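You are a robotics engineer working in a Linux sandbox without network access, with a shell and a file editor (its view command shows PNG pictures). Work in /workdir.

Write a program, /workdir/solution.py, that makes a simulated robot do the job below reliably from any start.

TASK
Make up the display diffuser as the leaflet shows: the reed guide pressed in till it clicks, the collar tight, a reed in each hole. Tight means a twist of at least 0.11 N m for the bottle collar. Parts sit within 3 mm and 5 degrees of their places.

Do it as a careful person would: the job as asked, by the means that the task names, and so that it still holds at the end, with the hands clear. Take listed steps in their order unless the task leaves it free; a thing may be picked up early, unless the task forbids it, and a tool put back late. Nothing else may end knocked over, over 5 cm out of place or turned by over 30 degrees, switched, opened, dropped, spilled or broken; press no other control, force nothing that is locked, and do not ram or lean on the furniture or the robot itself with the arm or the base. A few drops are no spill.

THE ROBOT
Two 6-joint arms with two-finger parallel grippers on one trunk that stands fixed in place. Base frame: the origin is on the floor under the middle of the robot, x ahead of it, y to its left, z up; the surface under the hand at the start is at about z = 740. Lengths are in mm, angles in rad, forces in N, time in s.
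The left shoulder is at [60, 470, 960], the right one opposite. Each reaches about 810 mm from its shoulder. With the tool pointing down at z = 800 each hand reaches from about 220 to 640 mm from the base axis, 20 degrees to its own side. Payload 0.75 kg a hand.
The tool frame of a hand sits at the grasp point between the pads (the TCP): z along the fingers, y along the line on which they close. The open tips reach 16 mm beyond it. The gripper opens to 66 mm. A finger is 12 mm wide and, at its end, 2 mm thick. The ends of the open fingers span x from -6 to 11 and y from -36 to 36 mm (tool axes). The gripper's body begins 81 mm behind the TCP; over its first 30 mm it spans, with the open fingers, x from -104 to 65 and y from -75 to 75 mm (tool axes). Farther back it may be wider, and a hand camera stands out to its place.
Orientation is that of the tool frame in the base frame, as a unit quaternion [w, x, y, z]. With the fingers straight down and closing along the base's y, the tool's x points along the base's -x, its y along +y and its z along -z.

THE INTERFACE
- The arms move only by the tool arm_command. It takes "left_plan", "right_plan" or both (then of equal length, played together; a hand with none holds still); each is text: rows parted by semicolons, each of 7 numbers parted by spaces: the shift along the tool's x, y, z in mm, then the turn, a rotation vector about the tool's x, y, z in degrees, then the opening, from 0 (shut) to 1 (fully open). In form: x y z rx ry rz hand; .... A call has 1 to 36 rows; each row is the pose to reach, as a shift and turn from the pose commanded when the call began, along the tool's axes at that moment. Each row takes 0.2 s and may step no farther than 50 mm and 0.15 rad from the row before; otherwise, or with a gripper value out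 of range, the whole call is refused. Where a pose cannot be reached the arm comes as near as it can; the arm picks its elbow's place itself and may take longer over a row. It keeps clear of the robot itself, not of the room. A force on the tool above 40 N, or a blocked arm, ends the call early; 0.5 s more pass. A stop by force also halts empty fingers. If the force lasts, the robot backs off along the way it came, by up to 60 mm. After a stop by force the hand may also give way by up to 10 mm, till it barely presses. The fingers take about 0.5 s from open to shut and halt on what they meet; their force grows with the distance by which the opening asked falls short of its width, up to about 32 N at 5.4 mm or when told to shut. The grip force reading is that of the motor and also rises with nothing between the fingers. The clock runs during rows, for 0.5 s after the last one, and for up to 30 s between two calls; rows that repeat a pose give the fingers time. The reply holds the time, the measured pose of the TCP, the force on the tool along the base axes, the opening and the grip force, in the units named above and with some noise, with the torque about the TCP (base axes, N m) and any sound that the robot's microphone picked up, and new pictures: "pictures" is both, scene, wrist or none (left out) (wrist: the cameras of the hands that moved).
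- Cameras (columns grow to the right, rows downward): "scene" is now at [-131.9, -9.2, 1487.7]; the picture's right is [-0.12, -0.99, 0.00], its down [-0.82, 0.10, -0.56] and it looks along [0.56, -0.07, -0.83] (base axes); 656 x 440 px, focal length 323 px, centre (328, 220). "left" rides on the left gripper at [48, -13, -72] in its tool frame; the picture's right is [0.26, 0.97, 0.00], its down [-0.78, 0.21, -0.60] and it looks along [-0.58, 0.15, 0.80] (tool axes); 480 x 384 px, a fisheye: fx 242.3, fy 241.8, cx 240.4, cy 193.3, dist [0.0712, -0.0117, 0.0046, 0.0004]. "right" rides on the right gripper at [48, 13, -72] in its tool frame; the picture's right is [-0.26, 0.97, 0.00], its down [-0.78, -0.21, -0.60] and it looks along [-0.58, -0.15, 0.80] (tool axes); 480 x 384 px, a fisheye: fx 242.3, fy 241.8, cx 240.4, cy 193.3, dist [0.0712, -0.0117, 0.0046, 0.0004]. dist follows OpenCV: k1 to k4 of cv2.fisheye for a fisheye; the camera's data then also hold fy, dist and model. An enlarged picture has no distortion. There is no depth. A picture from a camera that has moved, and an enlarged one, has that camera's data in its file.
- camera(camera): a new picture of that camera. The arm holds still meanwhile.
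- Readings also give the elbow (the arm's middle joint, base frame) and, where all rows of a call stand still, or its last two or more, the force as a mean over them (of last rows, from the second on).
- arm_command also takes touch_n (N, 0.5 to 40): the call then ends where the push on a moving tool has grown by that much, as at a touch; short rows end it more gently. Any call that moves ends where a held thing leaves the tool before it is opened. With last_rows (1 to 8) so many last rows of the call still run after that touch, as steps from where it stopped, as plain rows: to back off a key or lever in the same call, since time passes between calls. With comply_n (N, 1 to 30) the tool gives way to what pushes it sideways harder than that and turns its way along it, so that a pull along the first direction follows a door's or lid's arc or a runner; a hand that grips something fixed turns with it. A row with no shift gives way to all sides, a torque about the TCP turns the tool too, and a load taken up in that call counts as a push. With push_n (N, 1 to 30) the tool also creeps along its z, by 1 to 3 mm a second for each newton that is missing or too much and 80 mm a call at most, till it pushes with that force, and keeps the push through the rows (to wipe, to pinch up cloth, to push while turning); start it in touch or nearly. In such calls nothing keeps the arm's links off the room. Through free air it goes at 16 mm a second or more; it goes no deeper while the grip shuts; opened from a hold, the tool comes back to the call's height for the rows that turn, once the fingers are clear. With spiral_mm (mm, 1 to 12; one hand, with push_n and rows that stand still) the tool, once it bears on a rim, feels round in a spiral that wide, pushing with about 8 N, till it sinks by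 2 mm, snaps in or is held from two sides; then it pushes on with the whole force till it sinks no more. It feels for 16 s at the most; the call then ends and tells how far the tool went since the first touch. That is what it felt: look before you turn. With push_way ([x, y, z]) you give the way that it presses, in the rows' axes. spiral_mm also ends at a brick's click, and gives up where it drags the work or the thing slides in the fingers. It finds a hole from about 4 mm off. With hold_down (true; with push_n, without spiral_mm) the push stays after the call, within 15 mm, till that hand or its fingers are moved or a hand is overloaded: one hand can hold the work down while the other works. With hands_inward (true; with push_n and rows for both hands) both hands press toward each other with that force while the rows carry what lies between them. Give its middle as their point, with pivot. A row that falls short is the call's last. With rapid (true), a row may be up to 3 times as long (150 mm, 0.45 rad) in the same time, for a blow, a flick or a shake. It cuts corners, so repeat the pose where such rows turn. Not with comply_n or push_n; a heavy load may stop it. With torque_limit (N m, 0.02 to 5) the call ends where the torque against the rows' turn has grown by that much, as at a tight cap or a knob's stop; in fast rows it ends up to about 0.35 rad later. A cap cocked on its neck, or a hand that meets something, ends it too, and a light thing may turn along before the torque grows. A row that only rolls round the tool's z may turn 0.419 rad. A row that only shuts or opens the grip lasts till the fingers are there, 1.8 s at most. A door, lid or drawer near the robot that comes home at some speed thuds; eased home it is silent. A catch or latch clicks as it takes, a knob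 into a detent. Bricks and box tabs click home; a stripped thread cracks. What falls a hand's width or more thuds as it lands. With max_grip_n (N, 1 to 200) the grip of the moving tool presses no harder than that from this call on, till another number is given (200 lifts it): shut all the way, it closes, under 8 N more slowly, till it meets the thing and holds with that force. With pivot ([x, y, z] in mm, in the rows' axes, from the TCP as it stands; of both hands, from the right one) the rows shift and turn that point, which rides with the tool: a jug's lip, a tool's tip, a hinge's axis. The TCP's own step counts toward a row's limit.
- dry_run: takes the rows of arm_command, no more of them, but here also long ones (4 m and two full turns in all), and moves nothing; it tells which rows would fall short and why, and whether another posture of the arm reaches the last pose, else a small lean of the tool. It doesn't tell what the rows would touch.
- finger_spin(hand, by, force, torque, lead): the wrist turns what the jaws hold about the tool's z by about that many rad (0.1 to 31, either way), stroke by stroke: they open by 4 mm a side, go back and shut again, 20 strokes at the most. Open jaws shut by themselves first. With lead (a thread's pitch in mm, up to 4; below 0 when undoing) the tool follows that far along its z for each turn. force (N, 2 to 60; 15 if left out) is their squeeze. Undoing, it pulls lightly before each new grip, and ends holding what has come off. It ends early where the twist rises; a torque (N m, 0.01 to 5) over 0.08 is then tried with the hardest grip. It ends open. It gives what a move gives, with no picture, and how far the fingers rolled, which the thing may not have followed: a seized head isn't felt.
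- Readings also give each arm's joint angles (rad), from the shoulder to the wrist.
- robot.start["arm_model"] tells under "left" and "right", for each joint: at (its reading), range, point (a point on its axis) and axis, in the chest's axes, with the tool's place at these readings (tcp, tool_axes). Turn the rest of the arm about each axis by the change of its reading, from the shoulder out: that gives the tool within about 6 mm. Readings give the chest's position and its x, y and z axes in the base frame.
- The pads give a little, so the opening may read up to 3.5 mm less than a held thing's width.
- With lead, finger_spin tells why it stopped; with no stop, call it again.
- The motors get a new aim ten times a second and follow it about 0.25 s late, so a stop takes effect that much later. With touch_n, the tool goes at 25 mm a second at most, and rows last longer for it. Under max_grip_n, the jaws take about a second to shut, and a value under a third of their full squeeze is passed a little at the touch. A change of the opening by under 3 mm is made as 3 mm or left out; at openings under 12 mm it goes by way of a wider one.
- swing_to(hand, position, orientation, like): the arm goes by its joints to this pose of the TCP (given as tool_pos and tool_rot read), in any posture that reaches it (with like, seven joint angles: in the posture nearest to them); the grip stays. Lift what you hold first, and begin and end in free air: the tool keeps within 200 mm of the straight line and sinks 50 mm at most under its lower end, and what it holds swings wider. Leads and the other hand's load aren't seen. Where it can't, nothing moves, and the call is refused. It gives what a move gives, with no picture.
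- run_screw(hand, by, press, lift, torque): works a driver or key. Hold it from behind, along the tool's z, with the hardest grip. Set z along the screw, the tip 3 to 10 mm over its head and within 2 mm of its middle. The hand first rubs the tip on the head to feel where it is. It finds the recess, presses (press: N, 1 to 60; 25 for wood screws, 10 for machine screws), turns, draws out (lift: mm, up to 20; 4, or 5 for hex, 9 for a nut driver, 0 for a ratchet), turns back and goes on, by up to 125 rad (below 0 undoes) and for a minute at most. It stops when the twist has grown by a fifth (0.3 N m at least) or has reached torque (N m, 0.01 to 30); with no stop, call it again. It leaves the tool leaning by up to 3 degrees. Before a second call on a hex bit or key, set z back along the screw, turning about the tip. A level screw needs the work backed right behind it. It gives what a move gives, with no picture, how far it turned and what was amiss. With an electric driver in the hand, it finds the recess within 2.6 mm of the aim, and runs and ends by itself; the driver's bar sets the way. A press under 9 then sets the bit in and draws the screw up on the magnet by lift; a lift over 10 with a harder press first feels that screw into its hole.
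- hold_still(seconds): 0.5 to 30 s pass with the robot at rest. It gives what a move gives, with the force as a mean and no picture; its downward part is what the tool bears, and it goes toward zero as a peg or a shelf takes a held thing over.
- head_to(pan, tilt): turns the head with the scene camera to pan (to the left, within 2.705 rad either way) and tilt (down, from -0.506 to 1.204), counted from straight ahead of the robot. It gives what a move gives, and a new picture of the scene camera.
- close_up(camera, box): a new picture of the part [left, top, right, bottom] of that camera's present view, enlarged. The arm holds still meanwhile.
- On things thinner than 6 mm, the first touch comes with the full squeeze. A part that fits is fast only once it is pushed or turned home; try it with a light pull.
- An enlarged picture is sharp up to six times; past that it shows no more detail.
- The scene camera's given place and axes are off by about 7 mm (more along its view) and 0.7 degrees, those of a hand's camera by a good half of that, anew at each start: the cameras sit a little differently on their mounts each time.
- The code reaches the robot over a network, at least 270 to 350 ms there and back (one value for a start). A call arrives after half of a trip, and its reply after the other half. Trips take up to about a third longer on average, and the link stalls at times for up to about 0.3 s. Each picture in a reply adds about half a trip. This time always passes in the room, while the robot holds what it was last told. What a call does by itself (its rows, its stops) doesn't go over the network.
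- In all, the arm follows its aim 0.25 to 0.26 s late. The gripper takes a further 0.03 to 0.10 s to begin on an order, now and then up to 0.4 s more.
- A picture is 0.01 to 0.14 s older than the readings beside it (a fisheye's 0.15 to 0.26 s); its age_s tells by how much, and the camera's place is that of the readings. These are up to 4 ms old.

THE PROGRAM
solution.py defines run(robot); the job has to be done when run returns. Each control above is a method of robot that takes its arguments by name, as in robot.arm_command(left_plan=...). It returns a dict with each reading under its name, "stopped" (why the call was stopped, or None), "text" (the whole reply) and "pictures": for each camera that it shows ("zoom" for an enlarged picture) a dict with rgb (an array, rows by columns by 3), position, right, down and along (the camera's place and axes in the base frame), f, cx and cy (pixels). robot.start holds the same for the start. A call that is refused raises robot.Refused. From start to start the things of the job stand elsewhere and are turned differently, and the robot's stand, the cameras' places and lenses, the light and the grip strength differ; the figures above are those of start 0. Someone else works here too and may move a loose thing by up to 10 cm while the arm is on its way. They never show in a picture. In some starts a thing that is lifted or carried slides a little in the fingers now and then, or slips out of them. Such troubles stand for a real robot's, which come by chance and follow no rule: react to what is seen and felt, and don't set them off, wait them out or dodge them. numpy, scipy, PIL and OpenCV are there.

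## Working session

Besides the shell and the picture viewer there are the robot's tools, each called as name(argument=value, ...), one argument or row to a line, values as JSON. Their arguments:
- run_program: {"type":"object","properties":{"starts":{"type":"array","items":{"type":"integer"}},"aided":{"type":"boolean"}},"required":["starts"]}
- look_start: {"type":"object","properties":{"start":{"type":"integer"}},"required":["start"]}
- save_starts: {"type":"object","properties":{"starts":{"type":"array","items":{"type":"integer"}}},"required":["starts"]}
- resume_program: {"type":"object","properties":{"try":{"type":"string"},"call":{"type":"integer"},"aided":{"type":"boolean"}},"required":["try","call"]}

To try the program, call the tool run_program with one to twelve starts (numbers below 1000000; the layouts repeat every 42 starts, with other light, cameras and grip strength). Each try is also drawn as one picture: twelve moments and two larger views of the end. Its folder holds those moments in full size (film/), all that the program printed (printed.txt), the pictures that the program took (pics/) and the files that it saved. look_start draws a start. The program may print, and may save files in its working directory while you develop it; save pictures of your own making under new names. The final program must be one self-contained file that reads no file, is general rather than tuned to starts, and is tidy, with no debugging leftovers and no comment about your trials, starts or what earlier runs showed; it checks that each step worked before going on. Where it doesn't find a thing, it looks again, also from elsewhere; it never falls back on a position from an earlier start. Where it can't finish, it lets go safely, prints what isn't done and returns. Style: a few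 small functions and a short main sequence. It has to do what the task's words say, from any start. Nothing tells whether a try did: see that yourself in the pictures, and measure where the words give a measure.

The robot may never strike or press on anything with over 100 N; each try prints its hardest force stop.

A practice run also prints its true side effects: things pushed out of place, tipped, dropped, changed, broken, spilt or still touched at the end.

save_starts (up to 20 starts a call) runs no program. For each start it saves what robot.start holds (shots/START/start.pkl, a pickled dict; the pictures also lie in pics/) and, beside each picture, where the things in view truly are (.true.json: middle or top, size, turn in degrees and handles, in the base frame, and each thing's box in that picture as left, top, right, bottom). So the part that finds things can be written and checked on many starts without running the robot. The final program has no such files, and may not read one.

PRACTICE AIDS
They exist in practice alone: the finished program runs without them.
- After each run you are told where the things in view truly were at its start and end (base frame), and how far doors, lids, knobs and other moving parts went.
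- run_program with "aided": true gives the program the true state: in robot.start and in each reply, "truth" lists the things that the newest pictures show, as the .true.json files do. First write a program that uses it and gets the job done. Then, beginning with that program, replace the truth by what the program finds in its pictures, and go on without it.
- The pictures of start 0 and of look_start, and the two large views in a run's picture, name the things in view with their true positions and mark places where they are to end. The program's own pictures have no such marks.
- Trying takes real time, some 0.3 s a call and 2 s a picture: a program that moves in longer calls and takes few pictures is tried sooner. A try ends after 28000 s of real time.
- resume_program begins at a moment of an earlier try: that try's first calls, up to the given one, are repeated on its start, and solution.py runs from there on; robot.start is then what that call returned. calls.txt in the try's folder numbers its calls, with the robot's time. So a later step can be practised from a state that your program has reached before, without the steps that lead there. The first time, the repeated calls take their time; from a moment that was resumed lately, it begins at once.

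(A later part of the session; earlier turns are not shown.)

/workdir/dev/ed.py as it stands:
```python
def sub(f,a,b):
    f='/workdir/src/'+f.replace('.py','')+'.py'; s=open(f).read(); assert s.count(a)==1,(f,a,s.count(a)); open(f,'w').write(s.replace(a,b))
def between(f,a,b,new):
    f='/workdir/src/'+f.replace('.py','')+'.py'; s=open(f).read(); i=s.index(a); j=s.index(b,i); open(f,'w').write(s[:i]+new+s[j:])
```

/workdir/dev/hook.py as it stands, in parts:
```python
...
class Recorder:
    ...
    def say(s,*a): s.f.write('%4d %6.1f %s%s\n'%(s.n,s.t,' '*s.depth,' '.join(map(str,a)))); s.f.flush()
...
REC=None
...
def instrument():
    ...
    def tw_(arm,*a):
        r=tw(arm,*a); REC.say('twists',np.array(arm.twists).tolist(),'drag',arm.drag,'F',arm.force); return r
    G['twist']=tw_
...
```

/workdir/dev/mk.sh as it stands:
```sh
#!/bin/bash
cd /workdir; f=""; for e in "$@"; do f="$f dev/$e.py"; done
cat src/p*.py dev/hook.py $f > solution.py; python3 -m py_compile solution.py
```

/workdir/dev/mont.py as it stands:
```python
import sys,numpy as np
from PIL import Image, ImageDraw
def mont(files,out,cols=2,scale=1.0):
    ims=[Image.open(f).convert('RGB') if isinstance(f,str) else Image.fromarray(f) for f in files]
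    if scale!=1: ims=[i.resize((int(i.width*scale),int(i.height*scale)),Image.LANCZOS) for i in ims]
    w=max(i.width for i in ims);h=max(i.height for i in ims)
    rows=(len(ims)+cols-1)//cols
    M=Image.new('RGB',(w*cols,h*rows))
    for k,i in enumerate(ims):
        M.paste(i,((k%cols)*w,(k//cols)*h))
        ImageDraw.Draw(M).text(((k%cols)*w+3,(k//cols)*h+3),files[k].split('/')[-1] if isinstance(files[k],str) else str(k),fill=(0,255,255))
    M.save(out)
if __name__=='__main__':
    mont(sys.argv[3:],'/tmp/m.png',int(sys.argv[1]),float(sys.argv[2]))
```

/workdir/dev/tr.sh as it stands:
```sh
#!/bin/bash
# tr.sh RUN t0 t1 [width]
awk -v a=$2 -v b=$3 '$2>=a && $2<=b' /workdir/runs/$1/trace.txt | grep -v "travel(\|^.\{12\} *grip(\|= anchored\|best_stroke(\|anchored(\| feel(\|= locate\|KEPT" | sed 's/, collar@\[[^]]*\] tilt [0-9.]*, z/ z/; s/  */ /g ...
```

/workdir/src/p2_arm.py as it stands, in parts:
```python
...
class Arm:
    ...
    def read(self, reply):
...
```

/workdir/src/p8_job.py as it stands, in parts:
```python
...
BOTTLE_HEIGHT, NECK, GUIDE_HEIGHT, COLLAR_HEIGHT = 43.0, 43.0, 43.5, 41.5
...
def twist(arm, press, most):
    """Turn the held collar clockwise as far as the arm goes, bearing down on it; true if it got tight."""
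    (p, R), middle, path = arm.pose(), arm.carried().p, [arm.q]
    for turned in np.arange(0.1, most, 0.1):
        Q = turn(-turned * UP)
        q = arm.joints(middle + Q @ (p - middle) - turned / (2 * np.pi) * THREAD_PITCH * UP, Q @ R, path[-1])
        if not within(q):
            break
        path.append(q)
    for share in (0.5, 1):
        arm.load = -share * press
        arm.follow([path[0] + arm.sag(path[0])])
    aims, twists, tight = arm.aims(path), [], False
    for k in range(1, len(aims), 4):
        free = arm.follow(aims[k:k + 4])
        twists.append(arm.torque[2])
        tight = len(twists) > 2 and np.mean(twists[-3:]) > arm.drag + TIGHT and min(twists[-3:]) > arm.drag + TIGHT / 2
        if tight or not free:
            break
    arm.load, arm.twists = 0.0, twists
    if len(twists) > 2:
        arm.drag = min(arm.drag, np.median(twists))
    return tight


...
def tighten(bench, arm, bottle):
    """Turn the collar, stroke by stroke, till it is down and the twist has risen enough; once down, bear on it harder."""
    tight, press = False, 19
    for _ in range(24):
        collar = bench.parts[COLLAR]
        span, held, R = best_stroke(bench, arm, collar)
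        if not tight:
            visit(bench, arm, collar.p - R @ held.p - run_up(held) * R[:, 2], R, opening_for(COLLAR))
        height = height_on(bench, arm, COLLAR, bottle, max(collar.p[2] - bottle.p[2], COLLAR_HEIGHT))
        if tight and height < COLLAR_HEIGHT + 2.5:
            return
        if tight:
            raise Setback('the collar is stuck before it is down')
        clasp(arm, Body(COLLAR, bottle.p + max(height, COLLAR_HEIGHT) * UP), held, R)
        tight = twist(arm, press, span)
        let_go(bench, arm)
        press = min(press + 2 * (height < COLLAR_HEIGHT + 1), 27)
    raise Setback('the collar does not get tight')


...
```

```bash
cd /workdir/dev; python3 - <<'E'
from ed import *
sub('p8_job',"if tight and height < COLLAR_HEIGHT + 2.5:","if tight and height < COLLAR_HEIGHT + 4:")
sub('p8_job',"    arm.load, arm.twists = 0.0, twists\n","    arm.load = 0.0\n")
s=open('hook.py').read()
s=s.replace("r=tw(arm,*a); REC.say('twists',np.array(arm.twists).tolist(),","k=len(REC.log); r=tw(arm,*a); REC.say('twists',[x[2][arm.name+'_wrist_torque'][2] for x in REC.log[k+2:] if x[0]=='arm_command'],")
open('hook.py','w').write(s)
E
./mk.sh; grep -n "twists" ../src/*.py
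```

```text
../src/p8_job.py:86:    aims, twists, tight = arm.aims(path), [], False
../src/p8_job.py:89:        twists.append(arm.torque[2])
../src/p8_job.py:90:        tight = len(twists) > 2 and np.mean(twists[-3:]) > arm.drag + TIGHT and min(twists[-3:]) > arm.drag + TIGHT / 2
../src/p8_job.py:94:    if len(twists) > 2:
../src/p8_job.py:95:        arm.drag = min(arm.drag, np.median(twists))
```

run_program(
  starts=[44,43,46,47,51,52,54,57,60,61,53,58],
  aided=true,
)

```text
start 44: the program ran to its end; ended at 2660 s after 1500 calls; force stops 0; side effects: none; picture: runs/033_start44/film.png
truly, at the start (base frame, mm): diffuser bottle middle [553.0, 191.0, 792.0], turned 45.0 degrees; diffuser reed middle [436.0, -190.0, 762.0], turned -180.0 degrees; diffuser reed middle [458.0, -190.0, 762.0], turned -180.0 degrees; diffuser reed middle [480.0, -190.0, 762.0], turned -180.0 degrees; diffuser reed middle [502.0, -190.0, 762.0], turned -180.0 degrees; diffuser reed middle [524.0, -190.0, 762.0], turned -180.0 degrees; reed guide middle [413.0, 182.0, 756.0], turned -132.0 degrees; bottle collar middle [429.0, 244.0, 761.0], turned -18.0 degrees; diffuser parts board middle [480.0, 0.0, 751.0], turned -90.0 degrees; teak plinth middle [490.0, 20.0, 761.0], turned -90.0 degrees
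truly, at the end (base frame, mm): diffuser bottle middle [495.0, 14.0, 798.0], turned 50.0 degrees; diffuser reed middle [437.0, -191.0, 762.0], turned 180.0 degrees; diffuser reed middle [459.0, -191.0, 762.0], turned 180.0 degrees; diffuser reed middle [481.0, -191.0, 762.0], turned 180.0 degrees; diffuser reed middle [503.0, -191.0, 762.0], turned 180.0 degrees; diffuser reed middle [525.0, -191.0, 762.0], turned 180.0 degrees; reed guide middle [484.0, 159.0, 756.0], turned 143.0 degrees; bottle collar middle [430.0, 243.0, 761.0], turned -18.0 degrees
t764 Setback: the reed guide does not go in
t1115 Setback: the reed guide does not go in
t1494 Setback: the reed guide does not go in
t1856 Setback: the reed guide does not go in
t2266 Setback: the reed guide does not go in
t2618 Setback: the reed guide does not go in
t2659 Stopped: too many setbacks. Not done: the reed guide, the collar, a reed, a reed, a reed, a reed, a reed.
t=2659 calls 1500 survey 92; bottle 101

start 43: the program ran to its end; ended at 1252 s after 688 calls; force stops 0; side effects: none; picture: runs/033_start43/film.png
truly, at the start (base frame, mm): diffuser bottle middle [510.0, 252.0, 792.0], turned -125.0 degrees; diffuser reed middle [386.0, -90.0, 762.0], turned -180.0 degrees; diffuser reed middle [408.0, -90.0, 762.0], turned -180.0 degrees; diffuser reed middle [430.0, -90.0, 762.0], turned -180.0 degrees; diffuser reed middle [452.0, -90.0, 762.0], turned -180.0 degrees; diffuser reed middle [474.0, -90.0, 762.0], turned -180.0 degrees; reed guide middle [322.0, 303.0, 748.0], turned 48.0 degrees; bottle collar middle [406.0, 330.0, 761.0], turned 76.0 degrees; diffuser parts board middle [430.0, 100.0, 751.0], turned -90.0 degrees; teak plinth middle [440.0, 120.0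, 761.0], turned -90.0 degrees
truly, at the end (base frame, mm): diffuser bottle middle [438.0, 121.0, 798.0], turned 85.0 degrees; diffuser reed middle [446.0, 125.0, 860.0], turned 56.0 degrees; diffuser reed middle [434.0, 129.0, 860.0], turned 57.0 degrees; diffuser reed middle [446.0, 116.0, 860.0], turned 56.0 degrees; diffuser reed middle [428.0, 122.0, 860.0], turned 58.0 degrees; diffuser reed middle [434.0, 115.0, 860.0], turned 57.0 degrees; reed guide middle [438.0, 121.0, 842.0], turned 15.0 degrees; bottle collar middle [438.0, 121.0, 840.0], turned -141.0 degrees
t=1252 calls 688 survey 82; bottle 90; guide 115; collar 242; reed 114; reed 86; reed 92; reed 90; reed 84

start 46: the program ran to its end; ended at 2637 s after 1496 calls; force stops 0; side effects: none; picture: runs/033_start46/film.png
truly, at the start (base frame, mm): diffuser bottle middle [559.0, 184.0, 792.0], turned -53.0 degrees; diffuser reed middle [436.0, -190.0, 762.0], turned -180.0 degrees; diffuser reed middle [458.0, -190.0, 762.0], turned -180.0 degrees; diffuser reed middle [480.0, -190.0, 762.0], turned -180.0 degrees; diffuser reed middle [502.0, -190.0, 762.0], turned -180.0 degrees; diffuser reed middle [524.0, -190.0, 762.0], turned -180.0 degrees; reed guide middle [372.0, 178.0, 748.0], turned -43.0 degrees; bottle collar middle [439.0, 224.0, 761.0], turned -45.0 degrees; diffuser parts board middle [480.0, 0.0, 751.0], turned -90.0 degrees; teak plinth middle [490.0, 20.0, 761.0], turned -90.0 degrees
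truly, at the end (base frame, mm): diffuser bottle middle [483.0, 26.0, 798.0], turned -111.0 degrees; diffuser reed middle [492.0, 22.0, 860.0], turned 49.0 degrees; diffuser reed middle [482.0, 36.0, 860.0], turned 50.0 degrees; diffuser reed middle [477.0, 28.0, 860.0], turned 51.0 degrees; diffuser reed middle [482.0, 17.0, 860.0], turned 51.0 degrees; diffuser reed middle [489.0, 33.0, 860.0], turned 49.0 degrees; reed guide middle [483.0, 26.0, 842.0], turned -125.0 degrees; bottle collar middle [483.0, 26.0, 840.0], turned 10.0 degrees
t644 Setback: the reed guide does not go in
t1031 Setback: the reed guide does not go in
t1365 Setback: the reed guide does not go in
t=2637 calls 1496 survey 92; bottle 100; guide 1249; collar 473; reed 124; reed 83; reed 92; reed 86; reed 94

start 47: the program ran to its end; ended at 1532 s after 815 calls; force stops 0; side effects: none; picture: runs/033_start47/film.png
truly, at the start (base frame, mm): diffuser bottle middle [544.0, -266.0, 768.0], turned 97.0 degrees; diffuser reed middle [336.0, -340.0, 762.0], turned 180.0 degrees; diffuser reed middle [358.0, -340.0, 762.0], turned 180.0 degrees; diffuser reed middle [380.0, -340.0, 762.0], turned 180.0 degrees; diffuser reed middle [402.0, -340.0, 762.0], turned 180.0 degrees; diffuser reed middle [424.0, -340.0, 762.0], turned 180.0 degrees; reed guide middle [467.0, 12.0, 756.0], turned 110.0 degrees; bottle collar middle [482.0, 82.0, 759.0], turned 159.0 degrees; teak plinth middle [390.0, -130.0, 761.0], turned -90.0 degrees; diffuser parts board middle [380.0, -150.0, 751.0], turned -90.0 degrees
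truly, at the end (base frame, mm): diffuser bottle middle [389.0, -131.0, 798.0], turned -125.0 degrees; diffuser reed middle [387.0, -141.0, 860.0], turned 45.0 degrees; diffuser reed middle [381.0, -135.0, 860.0], turned 46.0 degrees; diffuser reed middle [386.0, -125.0, 860.0], turned 45.0 degrees; diffuser reed middle [397.0, -133.0, 860.0], turned 46.0 degrees; diffuser reed middle [393.0, -123.0, 860.0], turned 46.0 degrees; reed guide middle [389.0, -131.0, 842.0], turned 178.0 degrees; bottle collar middle [389.0, -131.0, 840.0], turned -115.0 degrees; diffuser parts board middle [379.0, -150.0, 751.0], turned -90.0 degrees; teak plinth middle [389.0, -130.0, 761.0], turned -91.0 degrees
t=1532 calls 815 survey 108; bottle 156; guide 155; collar 370; reed 134; reed 97; reed 86; reed 86; reed 88

start 51: the program ran to its end; ended at 1608 s after 862 calls; force stops 0; side effects: none; picture: runs/033_start51/film.png
truly, at the start (base frame, mm): diffuser bottle middle [499.0, -137.0, 788.0], turned 144.0 degrees; diffuser reed middle [336.0, -340.0, 762.0], turned -180.0 degrees; diffuser reed middle [358.0, -340.0, 762.0], turned -180.0 degrees; diffuser reed middle [380.0, -340.0, 762.0], turned -180.0 degrees; diffuser reed middle [402.0, -340.0, 762.0], turned -180.0 degrees; diffuser reed middle [424.0, -340.0, 762.0], turned -180.0 degrees; reed guide middle [520.0, 36.0, 747.0], turned 104.0 degrees; bottle collar middle [365.0, 89.0, 761.0], turned -77.0 degrees; teak plinth middle [390.0, -130.0, 761.0], turned -90.0 degrees; diffuser parts board middle [380.0, -150.0, 751.0], turned -90.0 degrees; diffuser leaflet middle [709.0, -211.0, 873.0], turned -76.0 degrees
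truly, at the end (base frame, mm): diffuser bottle middle [388.0, -132.0, 798.0], turned -80.0 degrees; diffuser reed middle [398.0, -135.0, 860.0], turned 45.0 degrees; diffuser reed middle [383.0, -124.0, 860.0], turned 46.0 degrees; diffuser reed middle [388.0, -141.0, 860.0], turned 46.0 degrees; diffuser reed middle [379.0, -135.0, 860.0], turned 45.0 degrees; diffuser reed middle [396.0, -126.0, 860.0], turned 47.0 degrees; reed guide middle [388.0, -132.0, 842.0], turned 28.0 degrees; bottle collar middle [388.0, -132.0, 840.0], turned -174.0 degrees; diffuser parts board middle [379.0, -150.0, 751.0], turned -90.0 degrees; teak plinth middle [388.0, -131.0, 761.0], turned -91.0 degrees
t=1608 calls 862 survey 105; bottle 100; guide 382; collar 282; reed 126; reed 86; reed 87; reed 101; reed 91

start 52: the program ran to its end; ended at 1618 s after 881 calls; force stops 0; side effects: none; picture: runs/033_start52/film.png
truly, at the start (base frame, mm): diffuser bottle middle [337.0, 105.0, 792.0], turned -94.0 degrees; diffuser reed middle [286.0, -290.0, 762.0], turned -180.0 degrees; diffuser reed middle [308.0, -290.0, 762.0], turned -180.0 degrees; diffuser reed middle [330.0, -290.0, 762.0], turned -180.0 degrees; diffuser reed middle [352.0, -290.0, 762.0], turned -180.0 degrees; diffuser reed middle [374.0, -290.0, 762.0], turned -180.0 degrees; reed guide middle [218.0, -172.0, 754.0], turned -146.0 degrees; bottle collar middle [218.0, 6.0, 757.0], turned -46.0 degrees; teak plinth middle [340.0, -80.0, 761.0], turned -90.0 degrees; diffuser parts board middle [330.0, -100.0, 751.0], turned -90.0 degrees; diffuser leaflet middle [650.0, -92.0, 873.0], turned -81.0 degrees
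truly, at the end (base frame, mm): diffuser bottle middle [340.0, -83.0, 798.0], turned -56.0 degrees; diffuser reed middle [335.0, -91.0, 860.0], turned 52.0 degrees; diffuser reed middle [331.0, -81.0, 860.0], turned 56.0 degrees; diffuser reed middle [345.0, -91.0, 860.0], turned 53.0 degrees; diffuser reed middle [341.0, -73.0, 860.0], turned 53.0 degrees; diffuser reed middle [346.0, -83.0, 860.0], turned 56.0 degrees; reed guide middle [340.0, -83.0, 842.0], turned -149.0 degrees; bottle collar middle [340.0, -83.0, 840.0], turned -51.0 degrees
t=1618 calls 881 survey 232; bottle 125; guide 248; collar 299; reed 113; reed 85; reed 95; reed 91; reed 88

start 54: the program ran to its end; ended at 1603 s after 832 calls; force stops 0; side effects: none; picture: runs/033_start54/film.png
truly, at the start (base frame, mm): diffuser bottle middle [548.0, -94.0, 788.0], turned -156.0 degrees; diffuser reed middle [386.0, -290.0, 762.0], turned 180.0 degrees; diffuser reed middle [408.0, -290.0, 762.0], turned 180.0 degrees; diffuser reed middle [430.0, -290.0, 762.0], turned 180.0 degrees; diffuser reed middle [452.0, -290.0, 762.0], turned 180.0 degrees; diffuser reed middle [474.0, -290.0, 762.0], turned 180.0 degrees; reed guide middle [478.0, 76.0, 756.0], turned -61.0 degrees; bottle collar middle [294.0, -80.0, 752.0], turned 176.0 degrees; teak plinth middle [440.0, -80.0, 761.0], turned -90.0 degrees; diffuser parts board middle [430.0, -100.0, 751.0], turned -90.0 degrees; diffuser leaflet middle [774.0, -202.0, 873.0], turned -103.0 degrees
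truly, at the end (base frame, mm): diffuser bottle middle [435.0, -85.0, 798.0], turned -83.0 degrees; diffuser reed middle [441.0, -82.0, 860.0], turned 47.0 degrees; diffuser reed middle [426.0, -85.0, 860.0], turned 46.0 degrees; diffuser reed middle [434.0, -95.0, 860.0], turned 45.0 degrees; diffuser reed middle [434.0, -78.0, 860.0], turned 46.0 degrees; diffuser reed middle [443.0, -89.0, 860.0], turned 46.0 degrees; reed guide middle [435.0, -85.0, 842.0], turned -51.0 degrees; bottle collar middle [435.0, -85.0, 840.0], turned 38.0 degrees
t548 Setback: the reed guide is no longer where it was
t=1603 calls 832 survey 101; bottle 87; guide 407; collar 264; reed 126; reed 87; reed 85; reed 92; reed 85

start 57: the program ran to its end; ended at 1352 s after 746 calls; force stops 0; side effects: none; picture: runs/033_start57/film.png
truly, at the start (base frame, mm): diffuser bottle middle [445.0, -8.0, 788.0], turned -169.0 degrees; diffuser reed middle [286.0, -90.0, 762.0], turned 180.0 degrees; diffuser reed middle [308.0, -90.0, 762.0], turned 180.0 degrees; diffuser reed middle [330.0, -90.0, 762.0], turned 180.0 degrees; diffuser reed middle [352.0, -90.0, 762.0], turned 180.0 degrees; diffuser reed middle [374.0, -90.0, 762.0], turned 180.0 degrees; reed guide middle [240.0, 25.0, 756.0], turned -24.0 degrees; bottle collar middle [199.0, 188.0, 752.0], turned -72.0 degrees; teak plinth middle [340.0, 120.0, 761.0], turned -90.0 degrees; diffuser parts board middle [330.0, 100.0, 751.0], turned -90.0 degrees; diffuser leaflet middle [682.0, 100.0, 873.0], turned -110.0 degrees
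truly, at the end (base frame, mm): diffuser bottle middle [336.0, 124.0, 798.0], turned 8.0 degrees; diffuser reed middle [342.0, 123.0, 860.0], turned 64.0 degrees; diffuser reed middle [328.0, 130.0, 860.0], turned 65.0 degrees; diffuser reed middle [327.0, 119.0, 860.0], turned 65.0 degrees; diffuser reed middle [340.0, 116.0, 860.0], turned 63.0 degrees; diffuser reed middle [339.0, 130.0, 860.0], turned 65.0 degrees; reed guide middle [336.0, 124.0, 842.0], turned -84.0 degrees; bottle collar middle [336.0, 124.0, 840.0], turned 24.0 degrees
t=1352 calls 746 survey 106; bottle 106; guide 102; collar 335; reed 116; reed 81; reed 87; reed 99; reed 80

start 60: the program ran to its end; ended at 1535 s after 841 calls; force stops 0; side effects: none; picture: runs/033_start60/film.png
truly, at the start (base frame, mm): diffuser bottle middle [413.0, 77.0, 792.0], turned -68.0 degrees; diffuser reed middle [286.0, -290.0, 762.0], turned -180.0 degrees; diffuser reed middle [308.0, -290.0, 762.0], turned -180.0 degrees; diffuser reed middle [330.0, -290.0, 762.0], turned -180.0 degrees; diffuser reed middle [352.0, -290.0, 762.0], turned -180.0 degrees; diffuser reed middle [374.0, -290.0, 762.0], turned -180.0 degrees; reed guide middle [321.0, 81.0, 756.0], turned 21.0 degrees; bottle collar middle [431.0, 158.0, 760.0], turned 174.0 degrees; teak plinth middle [340.0, -80.0, 761.0], turned -90.0 degrees; diffuser parts board middle [330.0, -100.0, 751.0], turned -90.0 degrees; diffuser leaflet middle [656.0, -137.0, 873.0], turned -91.0 degrees
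truly, at the end (base frame, mm): diffuser bottle middle [340.0, -80.0, 798.0], turned -24.0 degrees; diffuser reed middle [349.0, -79.0, 860.0], turned 54.0 degrees; diffuser reed middle [339.0, -70.0, 860.0], turned 53.0 degrees; diffuser reed middle [345.0, -84.0, 860.0], turned 52.0 degrees; diffuser reed middle [333.0, -76.0, 860.0], turned 54.0 degrees; diffuser reed middle [333.0, -86.0, 860.0], turned 53.0 degrees; reed guide middle [340.0, -80.0, 842.0], turned 70.0 degrees; bottle collar middle [340.0, -80.0, 840.0], turned -178.0 degrees
t349 Setback: the bottle is no longer where it was
t=1535 calls 841 survey 94; bottle 185; guide 113; collar 393; reed 121; reed 92; reed 83; reed 126; reed 78

start 61: the program ran to its end; ended at 1408 s after 756 calls; force stops 0; side effects: none; picture: runs/033_start61/film.png
truly, at the start (base frame, mm): diffuser bottle middle [420.0, 100.0, 792.0], turned -90.0 degrees; diffuser reed middle [336.0, -240.0, 762.0], turned -180.0 degrees; diffuser reed middle [358.0, -240.0, 762.0], turned -180.0 degrees; diffuser reed middle [380.0, -240.0, 762.0], turned -180.0 degrees; diffuser reed middle [402.0, -240.0, 762.0], turned -180.0 degrees; diffuser reed middle [424.0, -240.0, 762.0], turned -180.0 degrees; reed guide middle [348.0, 130.0, 756.0], turned -160.0 degrees; bottle collar middle [441.0, 190.0, 761.0], turned -110.0 degrees; teak plinth middle [390.0, -30.0, 761.0], turned -90.0 degrees; diffuser parts board middle [380.0, -50.0, 751.0], turned -90.0 degrees; diffuser leaflet middle [718.0, -106.0, 873.0], turned -77.0 degrees
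truly, at the end (base frame, mm): diffuser bottle middle [389.0, -31.0, 798.0], turned -78.0 degrees; diffuser reed middle [398.0, -27.0, 860.0], turned 53.0 degrees; diffuser reed middle [392.0, -21.0, 860.0], turned 51.0 degrees; diffuser reed middle [395.0, -39.0, 860.0], turned 51.0 degrees; diffuser reed middle [381.0, -36.0, 860.0], turned 51.0 degrees; diffuser reed middle [380.0, -28.0, 860.0], turned 53.0 degrees; reed guide middle [389.0, -31.0, 842.0], turned -152.0 degrees; bottle collar middle [389.0, -31.0, 840.0], turned 81.0 degrees
t=1408 calls 756 survey 91; bottle 127; guide 116; collar 370; reed 115; reed 83; reed 93; reed 84; reed 82

start 53: the program ran to its end; ended at 1592 s after 836 calls; force stops 0; side effects: none; picture: runs/033_start53/film.png
truly, at the start (base frame, mm): diffuser bottle middle [420.0, 110.0, 792.0], turned -76.0 degrees; diffuser reed middle [286.0, -240.0, 762.0], turned -180.0 degrees; diffuser reed middle [308.0, -240.0, 762.0], turned -180.0 degrees; diffuser reed middle [330.0, -240.0, 762.0], turned -180.0 degrees; diffuser reed middle [352.0, -240.0, 762.0], turned -180.0 degrees; diffuser reed middle [374.0, -240.0, 762.0], turned -180.0 degrees; reed guide middle [310.0, 86.0, 756.0], turned -117.0 degrees; bottle collar middle [330.0, 195.0, 761.0], turned -90.0 degrees; teak plinth middle [340.0, -30.0, 761.0], turned -90.0 degrees; diffuser parts board middle [330.0, -50.0, 751.0], turned -90.0 degrees; diffuser leaflet middle [644.0, -55.0, 873.0], turned -83.0 degrees
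truly, at the end (base frame, mm): diffuser bottle middle [338.0, -30.0, 798.0], turned -101.0 degrees; diffuser reed middle [334.0, -39.0, 860.0], turned 57.0 degrees; diffuser reed middle [329.0, -29.0, 860.0], turned 58.0 degrees; diffuser reed middle [343.0, -39.0, 860.0], turned 56.0 degrees; diffuser reed middle [340.0, -20.0, 860.0], turned 59.0 degrees; diffuser reed middle [345.0, -30.0, 860.0], turned 56.0 degrees; reed guide middle [338.0, -30.0, 842.0], turned -144.0 degrees; bottle collar middle [338.0, -30.0, 840.0], turned 54.0 degrees
t612 Setback: the collar is no longer where it was
t=1592 calls 836 survey 92; bottle 115; guide 141; collar 477; reed 123; reed 89; reed 102; reed 88; reed 105

start 58: the program ran to its end; ended at 1253 s after 735 calls; force stops 0; side effects: none; picture: runs/033_start58/film.png
truly, at the start (base frame, mm): diffuser bottle middle [495.0, 244.0, 788.0], turned 82.0 degrees; diffuser reed middle [336.0, -140.0, 762.0], turned 180.0 degrees; diffuser reed middle [358.0, -140.0, 762.0], turned 180.0 degrees; diffuser reed middle [380.0, -140.0, 762.0], turned 180.0 degrees; diffuser reed middle [402.0, -140.0, 762.0], turned 180.0 degrees; diffuser reed middle [424.0, -140.0, 762.0], turned 180.0 degrees; reed guide middle [418.0, 252.0, 756.0], turned 31.0 degrees; bottle collar middle [335.0, 264.0, 761.0], turned 65.0 degrees; teak plinth middle [390.0, 70.0, 761.0], turned -90.0 degrees; diffuser parts board middle [380.0, 50.0, 751.0], turned -90.0 degrees; diffuser leaflet middle [728.0, -49.0, 873.0], turned -75.0 degrees
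truly, at the end (base frame, mm): diffuser bottle middle [389.0, 69.0, 798.0], turned -136.0 degrees; diffuser reed middle [381.0, 63.0, 860.0], turned 57.0 degrees; diffuser reed middle [383.0, 71.0, 860.0], turned 58.0 degrees; diffuser reed middle [394.0, 64.0, 860.0], turned 56.0 degrees; diffuser reed middle [389.0, 78.0, 860.0], turned 58.0 degrees; diffuser reed middle [399.0, 69.0, 860.0], turned 57.0 degrees; reed guide middle [389.0, 69.0, 842.0], turned -152.0 degrees; bottle collar middle [389.0, 69.0, 840.0], turned 65.0 degrees
t=1253 calls 735 survey 81; bottle 87; guide 105; collar 279; reed 118; reed 82; reed 113; reed 82; reed 73
```

```bash
cd /workdir/dev; python3 t66.py 033; ./tr.sh 033_start44 470 680 200 | grep -v "misplacement 1 plinth" | awk '!/search_again/ || ++k%3==0' | cut -c1-185 | head -70
```

```text
55 tilt hist [ 5 23 17  6  4] drop [17. 18. 21.]
033_start46 [ 2.  18.   1.   4.   8.9  9.9 -1.  -3. ]
033_start53 [ 2.  20.   0.   4.   9.2 10.   3.   1. ]
033_start54 [ 4.  19.   0.   4.   9.2 10.   1.  -1. ]
033_start61 [ 3.  20.   0.   4.   9.8 10.   2.   1. ]
1 [1 4 4 2]
2 [0 7 1 1 2]
3 [1 5 3 1 1]
4 [1 4 4 1 1]
5 [2 3 5 1]
 229 487.2 poise left tries 9 miss [-0.39 0.89 -0.81] F [ 0.7 -2.1 1. ] q [-0.86 0.8 1.01 0.15 0.95 -0.39]
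 232 489.1 fit misplacement 1 bottle@[490.1 19.4 799. ] tilt 0.0 m3.3 s0.72 n166 d [ 0. 0.1 -0. ] TRUE [490.0, 19.0, 798.0] tilt 0 yaw 48.0
 232 489.1 fit misplacement 1 bottle@[489.3 19.5 799. ] tilt 0.0 m2.6 s0.73 n151 d [-0.8 0.1 -0. ] TRUE [490.0, 19.0, 798.0] tilt 0 yaw 48.0
 232 489.1 fit search_again 2 reed guide@[486.7 19.5 849.9] tilt 39.0 m2.9 s0.67 n66 d [ 0.1 -0.1 -0.1] TRUE [490.0, 21.0, 853.0] tilt 1 yaw 143.0
 233 493.4 poise left tries 1 miss [-0.25 0.22 0.19] F [ 1.3 -1.1 2.6] q [-0.86 0.81 0.99 0.13 0.97 -0.37]
 236 495.3 fit misplacement 1 bottle@[490.1 19.4 799. ] tilt 0.0 m3.6 s0.73 n169 d [ 0. -0. -0.] TRUE [490.0, 19.0, 798.0] tilt 0 yaw 48.0
 236 495.3 fit misplacement 1 bottle@[489.3 19.6 799. ] tilt 0.0 m2.7 s0.70 n153 d [-0.8 0.2 -0. ] TRUE [490.0, 19.0, 798.0] tilt 0 yaw 48.0
 236 495.3 fit search_again 2 reed guide@[489.3 20.4 847.1] tilt 42.3 m2.7 s0.55 n76 d [-0.1 0. 0.1] TRUE [490.0, 19.0, 853.0] tilt 1 yaw 143.0
 246 518.9 poise left tries 10 miss [ 0.14 0.33 -0.91] F [-3.4 4.2 0.4] q [-0.86 0.82 0.99 0.15 0.97 -0.39]
 254 527.9 went [ 0.92 -1.38 -5.19] F [-0.7 -0.3 7.4] w 28.3
 260 541.0 poise left tries 6 miss [ 0.01 -0.63 1.08] F [ 1.8 -0.7 1.3] q [-0.86 0.81 1. 0.15 0.97 -0.39]
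 263 542.9 fit misplacement 1 bottle@[490.2 19.2 799. ] tilt 0.0 m3.2 s0.73 n166 d [ 0.1 -0.2 -0. ] TRUE [490.0, 19.0, 798.0] tilt 0 yaw 48.0
 263 542.9 fit misplacement 1 bottle@[489.3 19.2 799. ] tilt 0.0 m2.8 s0.71 n154 d [-0.9 0.1 -0. ] TRUE [490.0, 19.0, 798.0] tilt 0 yaw 48.0
 263 542.9 fit search_again 2 reed guide@[485.6 20.5 847.5] tilt 28.2 m2.9 s0.47 n103 d [-0.5 0. 0.4] TRUE [489.0, 20.0, 854.0] tilt 0 yaw 143.0
 265 549.0 poise left tries 2 miss [ 0.05 0.49 -0.81] F [ 1.7 -0.8 1.6] q [-0.86 0.81 1.01 0.14 0.95 -0.39]
 272 556.7 went [ 0.15 -0.37 -5.05] F [-3.3 3.7 5.2] w 28.3
 282 578.6 poise left tries 10 miss [-0.26 0.71 -1.59] F [-5.4 6.4 -0.1] q [-0.86 0.82 0.97 0.15 0.98 -0.39]
 285 580.4 fit misplacement 1 bottle@[490.3 19. 799. ] tilt 0.0 m3.2 s0.73 n155 d [ 0.1 -0.1 -0. ] TRUE [490.0, 19.0, 798.0] tilt 0 yaw 49.0
 285 580.4 fit misplacement 1 bottle@[489.5 19.1 799. ] tilt 0.0 m2.9 s0.68 n152 d [-0.9 0.1 -0. ] TRUE [490.0, 19.0, 798.0] tilt 0 yaw 49.0
 285 580.4 fit search_again 2 reed guide@[489.4 21.2 846.2] tilt 39.1 m2.3 s0.53 n83 d [-0.1 -0. 0.4] TRUE [491.0, 18.0, 852.0] tilt 0 yaw 144.0
 290 593.0 poise left tries 5 miss [0.41 0.37 0.26] F [ 2.4 -2.3 1.1] q [-0.86 0.82 0.98 0.14 0.97 -0.39]
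 297 600.6 went [-0.02 -0.86 -5.59] F [-2.4 2.8 6.2] w 28.3
 301 609.6 poise left tries 4 miss [ 0.11 -0.53 1.69] F [-1.2 2.4 0.1] q [-0.86 0.81 0.99 0.14 0.97 -0.38]
 304 611.7 fit misplacement 1 bottle@[490.4 19.1 799. ] tilt 0.0 m3.4 s0.74 n173 d [ 0. 0.1 -0. ] TRUE [490.0, 19.0, 798.0] tilt 0 yaw 49.0
 304 611.7 fit misplacement 1 bottle@[489.5 19.2 799. ] tilt 0.0 m3.1 s0.74 n157 d [-0.9 0.1 -0. ] TRUE [490.0, 19.0, 798.0] tilt 0 yaw 49.0
 304 611.7 fit search_again 2 reed guide@[487.6 19.2 848.8] tilt 35.3 m3.5 s0.68 n77 d [-0.1 0.1 0. ] TRUE [492.0, 19.0, 855.0] tilt 1 yaw 144.0
 312 630.8 poise left tries 8 miss [-0.08 0.45 0.65] F [-1.2 1.2 0.9] q [-0.86 0.82 0.98 0.15 0.98 -0.38]
 319 638.3 went [ 0.64 -1.52 -6.66] F [ 1.5 -2.8 8.4] w 28.3
 321 642.9 poise left tries 2 miss [-0.04 0.1 -1.05] F [-2. 1.5 0.6] q [-0.86 0.82 0.98 0.15 0.98 -0.39]
 324 644.8 fit misplacement 1 bottle@[490.4 19. 799. ] tilt 0.0 m3.0 s0.71 n153 d [ 0.1 -0.2 -0. ] TRUE [490.0, 19.0, 798.0] tilt 0 yaw 49.0
 324 644.8 fit misplacement 1 bottle@[489.5 19.1 799. ] tilt 0.0 m2.7 s0.70 n151 d [-0.9 0.1 -0. ] TRUE [490.0, 19.0, 798.0] tilt 0 yaw 49.0
 324 644.8 fit search_again 2 reed guide@[488.5 19.9 845.2] tilt 7.6 m2.6 s0.56 n93 d [ 1.4 -0.6 -2.7] TRUE [489.0, 19.0, 852.0] tilt 0 yaw 144.0
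 330 653.5 went [ 0.86 -0.91 -4.64] F [ 0.5 -1.2 5.8] w 28.3
 336 666.6 poise left tries 6 miss [ 0.18 -0.45 1.06] F [0.1 0.6 0.5] q [-0.86 0.82 0.97 0.13 0.98 -0.38]
 339 668.6 fit misplacement 1 bottle@[490.6 18.8 799. ] tilt 0.0 m3.7 s0.72 n170 d [ 0.2 -0.1 -0. ] TRUE [491.0, 19.0, 798.0] tilt 0 yaw 49.0
 339 668.6 fit misplacement 1 bottle@[489.7 18.8 799. ] tilt 0.0 m3.0 s0.73 n158 d [-0.9 -0. -0. ] TRUE [491.0, 19.0, 798.0] tilt 0 yaw 49.0
 339 668.6 fit search_again 2 reed guide@[492.5 16. 844.3] tilt 35.5 m2.7 s0.58 n77 d [ 3.7 -2.8 -3.4] TRUE [492.0, 18.0, 854.0] tilt 1 yaw 144.0
```

```bash
cd /workdir/runs/033_start44; ../../dev/tr.sh 033_start44 410 492 185 | grep -v "misplacement"; python3 ../../dev/mont.py 2 1.0 $(ls f0232* | tail -3) $(ls f0236* | tail -1)
```

```text
 190 415.3 went [ 0.21 -0.36 -23.41] F [-1.7 1.7 4.2] w 53.8
 190 415.3 let_go(left)
 193 420.3 height_on(left, bottle, plinth@[490.3 20. 756. ] tilt 0.0, 43.00)
 196 422.3 fit search_again 2 bottle@[490.9 19.5 797.8] tilt 0.4 m5.8 s0.72 n309 d [ 1. -0.6 -1.2] TRUE [490.0, 19.0, 798.0] tilt 0 yaw 48.0
 196 422.3 fit search_again 2 bottle@[491. 19.5 797.8] tilt 0.4 m5.8 s0.71 n309 d [ 1. -0.6 -1.2] TRUE [490.0, 19.0, 798.0] tilt 0 yaw 48.0
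 196 422.3 fit search_again 2 bottle@[491. 19.5 797.8] tilt 0.4 m5.7 s0.71 n309 d [0. 0. 0.] TRUE [490.0, 19.0, 798.0] tilt 0 yaw 48.0
 196 422.3 = height_on 41.82
 196 422.3 STEP seat_guide
 196 422.3 locate(reed guide)
 196 422.3 fetch(reed guide, [501. 17.5 842.5], 0.45)
 196 422.3 locate(reed guide)
 196 422.3 take(pick(left cost 1.4 lean 20 grip 3.5), reed guide@[411.2 182.9 757.3] tilt 0.4 m4.6 s1.00 n66)
 202 436.6 fit take 1 reed guide@[411.1 182.1 756.4] tilt 0.3 m5.1 s0.94 n80 d [-0.2 -0.8 -0.9] TRUE [413.0, 182.0, 756.0] tilt 0 yaw -132.0
 202 436.6 clasp(left, reed guide@[411.1 182.1 756.4] tilt 0.3 m5.1 s0.94 n80, reed guide@[-7.8 2. 14.3] tilt 160.0, z[ 0.18 0.28 -0.94])
 205 441.9 poise left tries 1 miss [0.25 0.26 0.6 ] F [ 0.7 -0.6 1.3] q [-0.86 0.68 1.58 0.41 0.98 -2.07]
 209 446.5 went [-0.02 1.39 -6.94] F [-1. 0.8 1.7] w 44.6
 212 451.0 check_grip(left)
 214 452.3 fit search_again 1 reed guide@[402.1 172.3 792.8] tilt 0.4 m2.8 s0.85 n55 d [-0.9 0.7 -0.2] TRUE [404.0, 172.0, 793.0] tilt 0 yaw -132.0
 214 452.3 fit search_again 1 reed guide@[402.1 172.3 792.8] tilt 0.4 m2.7 s0.89 n55 d [-0.9 0.7 -0.2] TRUE [404.0, 172.0, 793.0] tilt 0 yaw -132.0
 214 452.3 fit search_again 1 reed guide@[402.1 172.4 792.8] tilt 0.4 m2.8 s0.87 n55 d [ 0. 0. -0.] TRUE [404.0, 172.0, 793.0] tilt 0 yaw -132.0
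 214 452.3 = check_grip True
 214 452.3 = fetch left
 214 452.3 lower_into(left, bottle@[491. 19.5 799. ] tilt 0.0, 43.00, 6, 2)
 220 465.7 fit search_again 2 reed guide@[490.5 17.3 866.2] tilt 0.6 m2.7 s0.83 n76 d [ 0. -0.1 -0.1] TRUE [491.0, 17.0, 866.0] tilt 0 yaw 142.0
 220 465.7 fit search_again 2 reed guide@[490.5 17.3 866.3] tilt 1.0 m2.7 s0.84 n76 d [ 0. -0.1 -0. ] TRUE [491.0, 17.0, 866.0] tilt 0 yaw 142.0
 220 465.7 fit search_again 2 reed guide@[490.5 17.3 866.3] tilt 0.7 m2.7 s0.84 n76 d [-0. 0. 0.1] TRUE [491.0, 17.0, 866.0] tilt 0 yaw 142.0
 229 487.2 poise left tries 9 miss [-0.39 0.89 -0.81] F [ 0.7 -2.1 1. ] q [-0.86 0.8 1.01 0.15 0.95 -0.39]
 232 489.1 fit search_again 2 reed guide@[486.6 19.6 850. ] tilt 38.2 m2.9 s0.67 n69 d [-3.1 -0.9 -3.3] TRUE [490.0, 21.0, 853.0] tilt 1 yaw 143.0
 232 489.1 fit search_again 2 reed guide@[489.2 21.2 854. ] tilt 1.1 m2.6 s0.64 n76 d [-0.4 0.7 0.7] TRUE [490.0, 21.0, 853.0] tilt 1 yaw 143.0
 232 489.1 fit search_again 2 reed guide@[486.7 19.5 849.9] tilt 39.0 m2.9 s0.67 n66 d [ 0.1 -0.1 -0.1] TRUE [490.0, 21.0, 853.0] tilt 1 yaw 143.0
```

View /tmp/m.png

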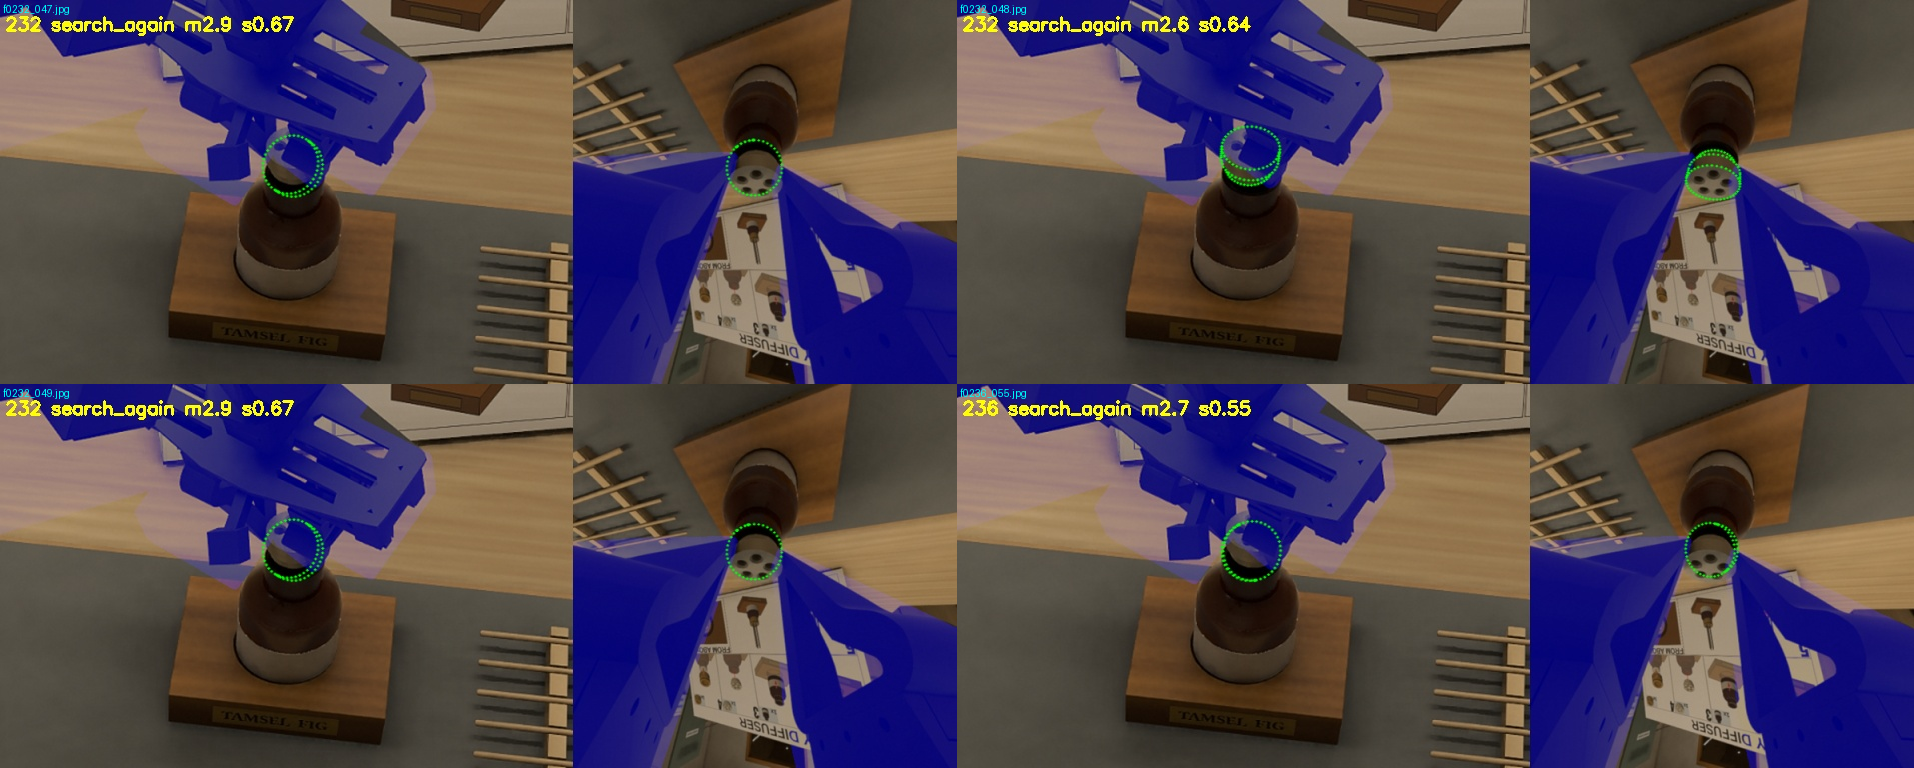

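```bash
cd /workdir/dev; ./tr.sh 033_start44 465 765 200 | grep -v "misplacement" | awk '!/search_again/ || ++k%3==2' | sed 's/fit search_again 2 reed guide@//; s/ q \[.*//' | cut -c1-150 | head -60; cat calls.py
```

```text
 220 465.7 [490.5 17.3 866.3] tilt 1.0 m2.7 s0.84 n76 d [ 0. -0.1 -0. ] TRUE [491.0, 17.0, 866.0] tilt 0 yaw 142.0
 229 487.2 poise left tries 9 miss [-0.39 0.89 -0.81] F [ 0.7 -2.1 1. ]
 232 489.1 [489.2 21.2 854. ] tilt 1.1 m2.6 s0.64 n76 d [-0.4 0.7 0.7] TRUE [490.0, 21.0, 853.0] tilt 1 yaw 143.0
 233 493.4 poise left tries 1 miss [-0.25 0.22 0.19] F [ 1.3 -1.1 2.6]
 236 495.3 [489.6 19.2 853.7] tilt 1.4 m2.8 s0.57 n77 d [ 0.2 -0.5 -0.5] TRUE [490.0, 19.0, 853.0] tilt 1 yaw 143.0
 246 518.9 poise left tries 10 miss [ 0.14 0.33 -0.91] F [-3.4 4.2 0.4]
 254 527.9 went [ 0.92 -1.38 -5.19] F [-0.7 -0.3 7.4] w 28.3
 260 541.0 poise left tries 6 miss [ 0.01 -0.63 1.08] F [ 1.8 -0.7 1.3]
 263 542.9 [488.8 20.3 855.2] tilt 0.5 m2.7 s0.59 n75 d [-0.3 0.3 0.4] TRUE [489.0, 20.0, 854.0] tilt 0 yaw 143.0
 265 549.0 poise left tries 2 miss [ 0.05 0.49 -0.81] F [ 1.7 -0.8 1.6]
 272 556.7 went [ 0.15 -0.37 -5.05] F [-3.3 3.7 5.2] w 28.3
 282 578.6 poise left tries 10 miss [-0.26 0.71 -1.59] F [-5.4 6.4 -0.1]
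 285 580.4 [489.9 18.3 853.1] tilt 0.7 m2.9 s0.89 n75 d [-0.1 -0. 0.1] TRUE [491.0, 18.0, 852.0] tilt 0 yaw 144.0
 290 593.0 poise left tries 5 miss [0.41 0.37 0.26] F [ 2.4 -2.3 1.1]
 297 600.6 went [-0.02 -0.86 -5.59] F [-2.4 2.8 6.2] w 28.3
 301 609.6 poise left tries 4 miss [ 0.11 -0.53 1.69] F [-1.2 2.4 0.1]
 304 611.7 [491.6 19.6 855.4] tilt 0.8 m3.1 s0.66 n76 d [ 0.3 -0.2 -0.3] TRUE [492.0, 19.0, 855.0] tilt 1 yaw 144.0
 312 630.8 poise left tries 8 miss [-0.08 0.45 0.65] F [-1.2 1.2 0.9]
 319 638.3 went [ 0.64 -1.52 -6.66] F [ 1.5 -2.8 8.4] w 28.3
 321 642.9 poise left tries 2 miss [-0.04 0.1 -1.05] F [-2. 1.5 0.6]
 324 644.8 [489.1 19.1 852.9] tilt 1.4 m2.6 s0.59 n76 d [-0. 0.2 0.2] TRUE [489.0, 19.0, 852.0] tilt 0 yaw 144.0
 330 653.5 went [ 0.86 -0.91 -4.64] F [ 0.5 -1.2 5.8] w 28.3
 336 666.6 poise left tries 6 miss [ 0.18 -0.45 1.06] F [0.1 0.6 0.5]
 339 668.6 [491.3 17.8 855.2] tilt 0.7 m2.9 s0.57 n76 d [-0. -0.2 -0.2] TRUE [492.0, 18.0, 854.0] tilt 1 yaw 144.0
 344 681.7 poise left tries 5 miss [ 0.27 -0.51 1.4 ] F [-0.3 -0.6 1.1]
 351 689.4 went [-0.27 -0.76 -6.73] F [ 0.7 -0.6 2.1] w 28.1
 357 702.6 poise left tries 6 miss [0.08 0.58 0.22] F [-1.2 1.8 1.1]
 360 704.5 [490.1 20.7 854.7] tilt 1.6 m2.8 s0.61 n77 d [0. 0.4 0.4] TRUE [490.0, 20.0, 853.0] tilt 0 yaw 145.0
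 369 725.7 poise left tries 9 miss [-0.56 -0.22 0.36] F [ 1.5 -2. 1.4]
 376 733.6 went [ 0.94 -1.59 -5.87] F [ 1.6 -0.8 6.9] w 28.1
 382 746.4 poise left tries 6 miss [0.52 0.19 1.06] F [-2.4 2.3 0. ]
 385 748.4 [490.5 17.9 855.1] tilt 1.2 m2.8 s0.61 n77 d [-0. -0.3 -0.2] TRUE [491.0, 18.0, 854.0] tilt 1 yaw 145.0
 393 759.1 went [ 1.57 -2. -5.98] F [ 1.5 -1.7 7.5] w 28.1
 395 763.7 poise left tries 2 miss [0.43 0.2 0.98] F [-0.8 -0.7 1.4]
 395 763.7 xx lower_into Setback the reed guide does not go in
 395 763.7 PRINT Setback: the reed guide does not go in
 395 763.7 recover()
 395 763.7 check_grip(left)
from lib import *
log=loadlog(sys.argv[1]); t0,t1=float(sys.argv[2]),float(sys.argv[3]); h=sys.argv[4] if len(sys.argv)>4 else 'left'
for n,kw,r in log:
    if n=='mark': continue
    if t0<=r.get('time',-1)<=t1:
        extra=[l for l in r['text'].split('\n') if l and not l.startswith(('left_','right_','time','chest','head pan','left joints','right joints'))]
        print(r['n'],r['time'],n[:7],r[h+'_tool_pos'],np.delete(r[h+'_joint angles'],2).tolist(),'F',r[h+'_contact_force'],'T',r[h+'_wrist_torque'],'w',r[h+'_gripper_width'],r['stopped'] or '',extra if n[0]!='c' and extra else '')
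```

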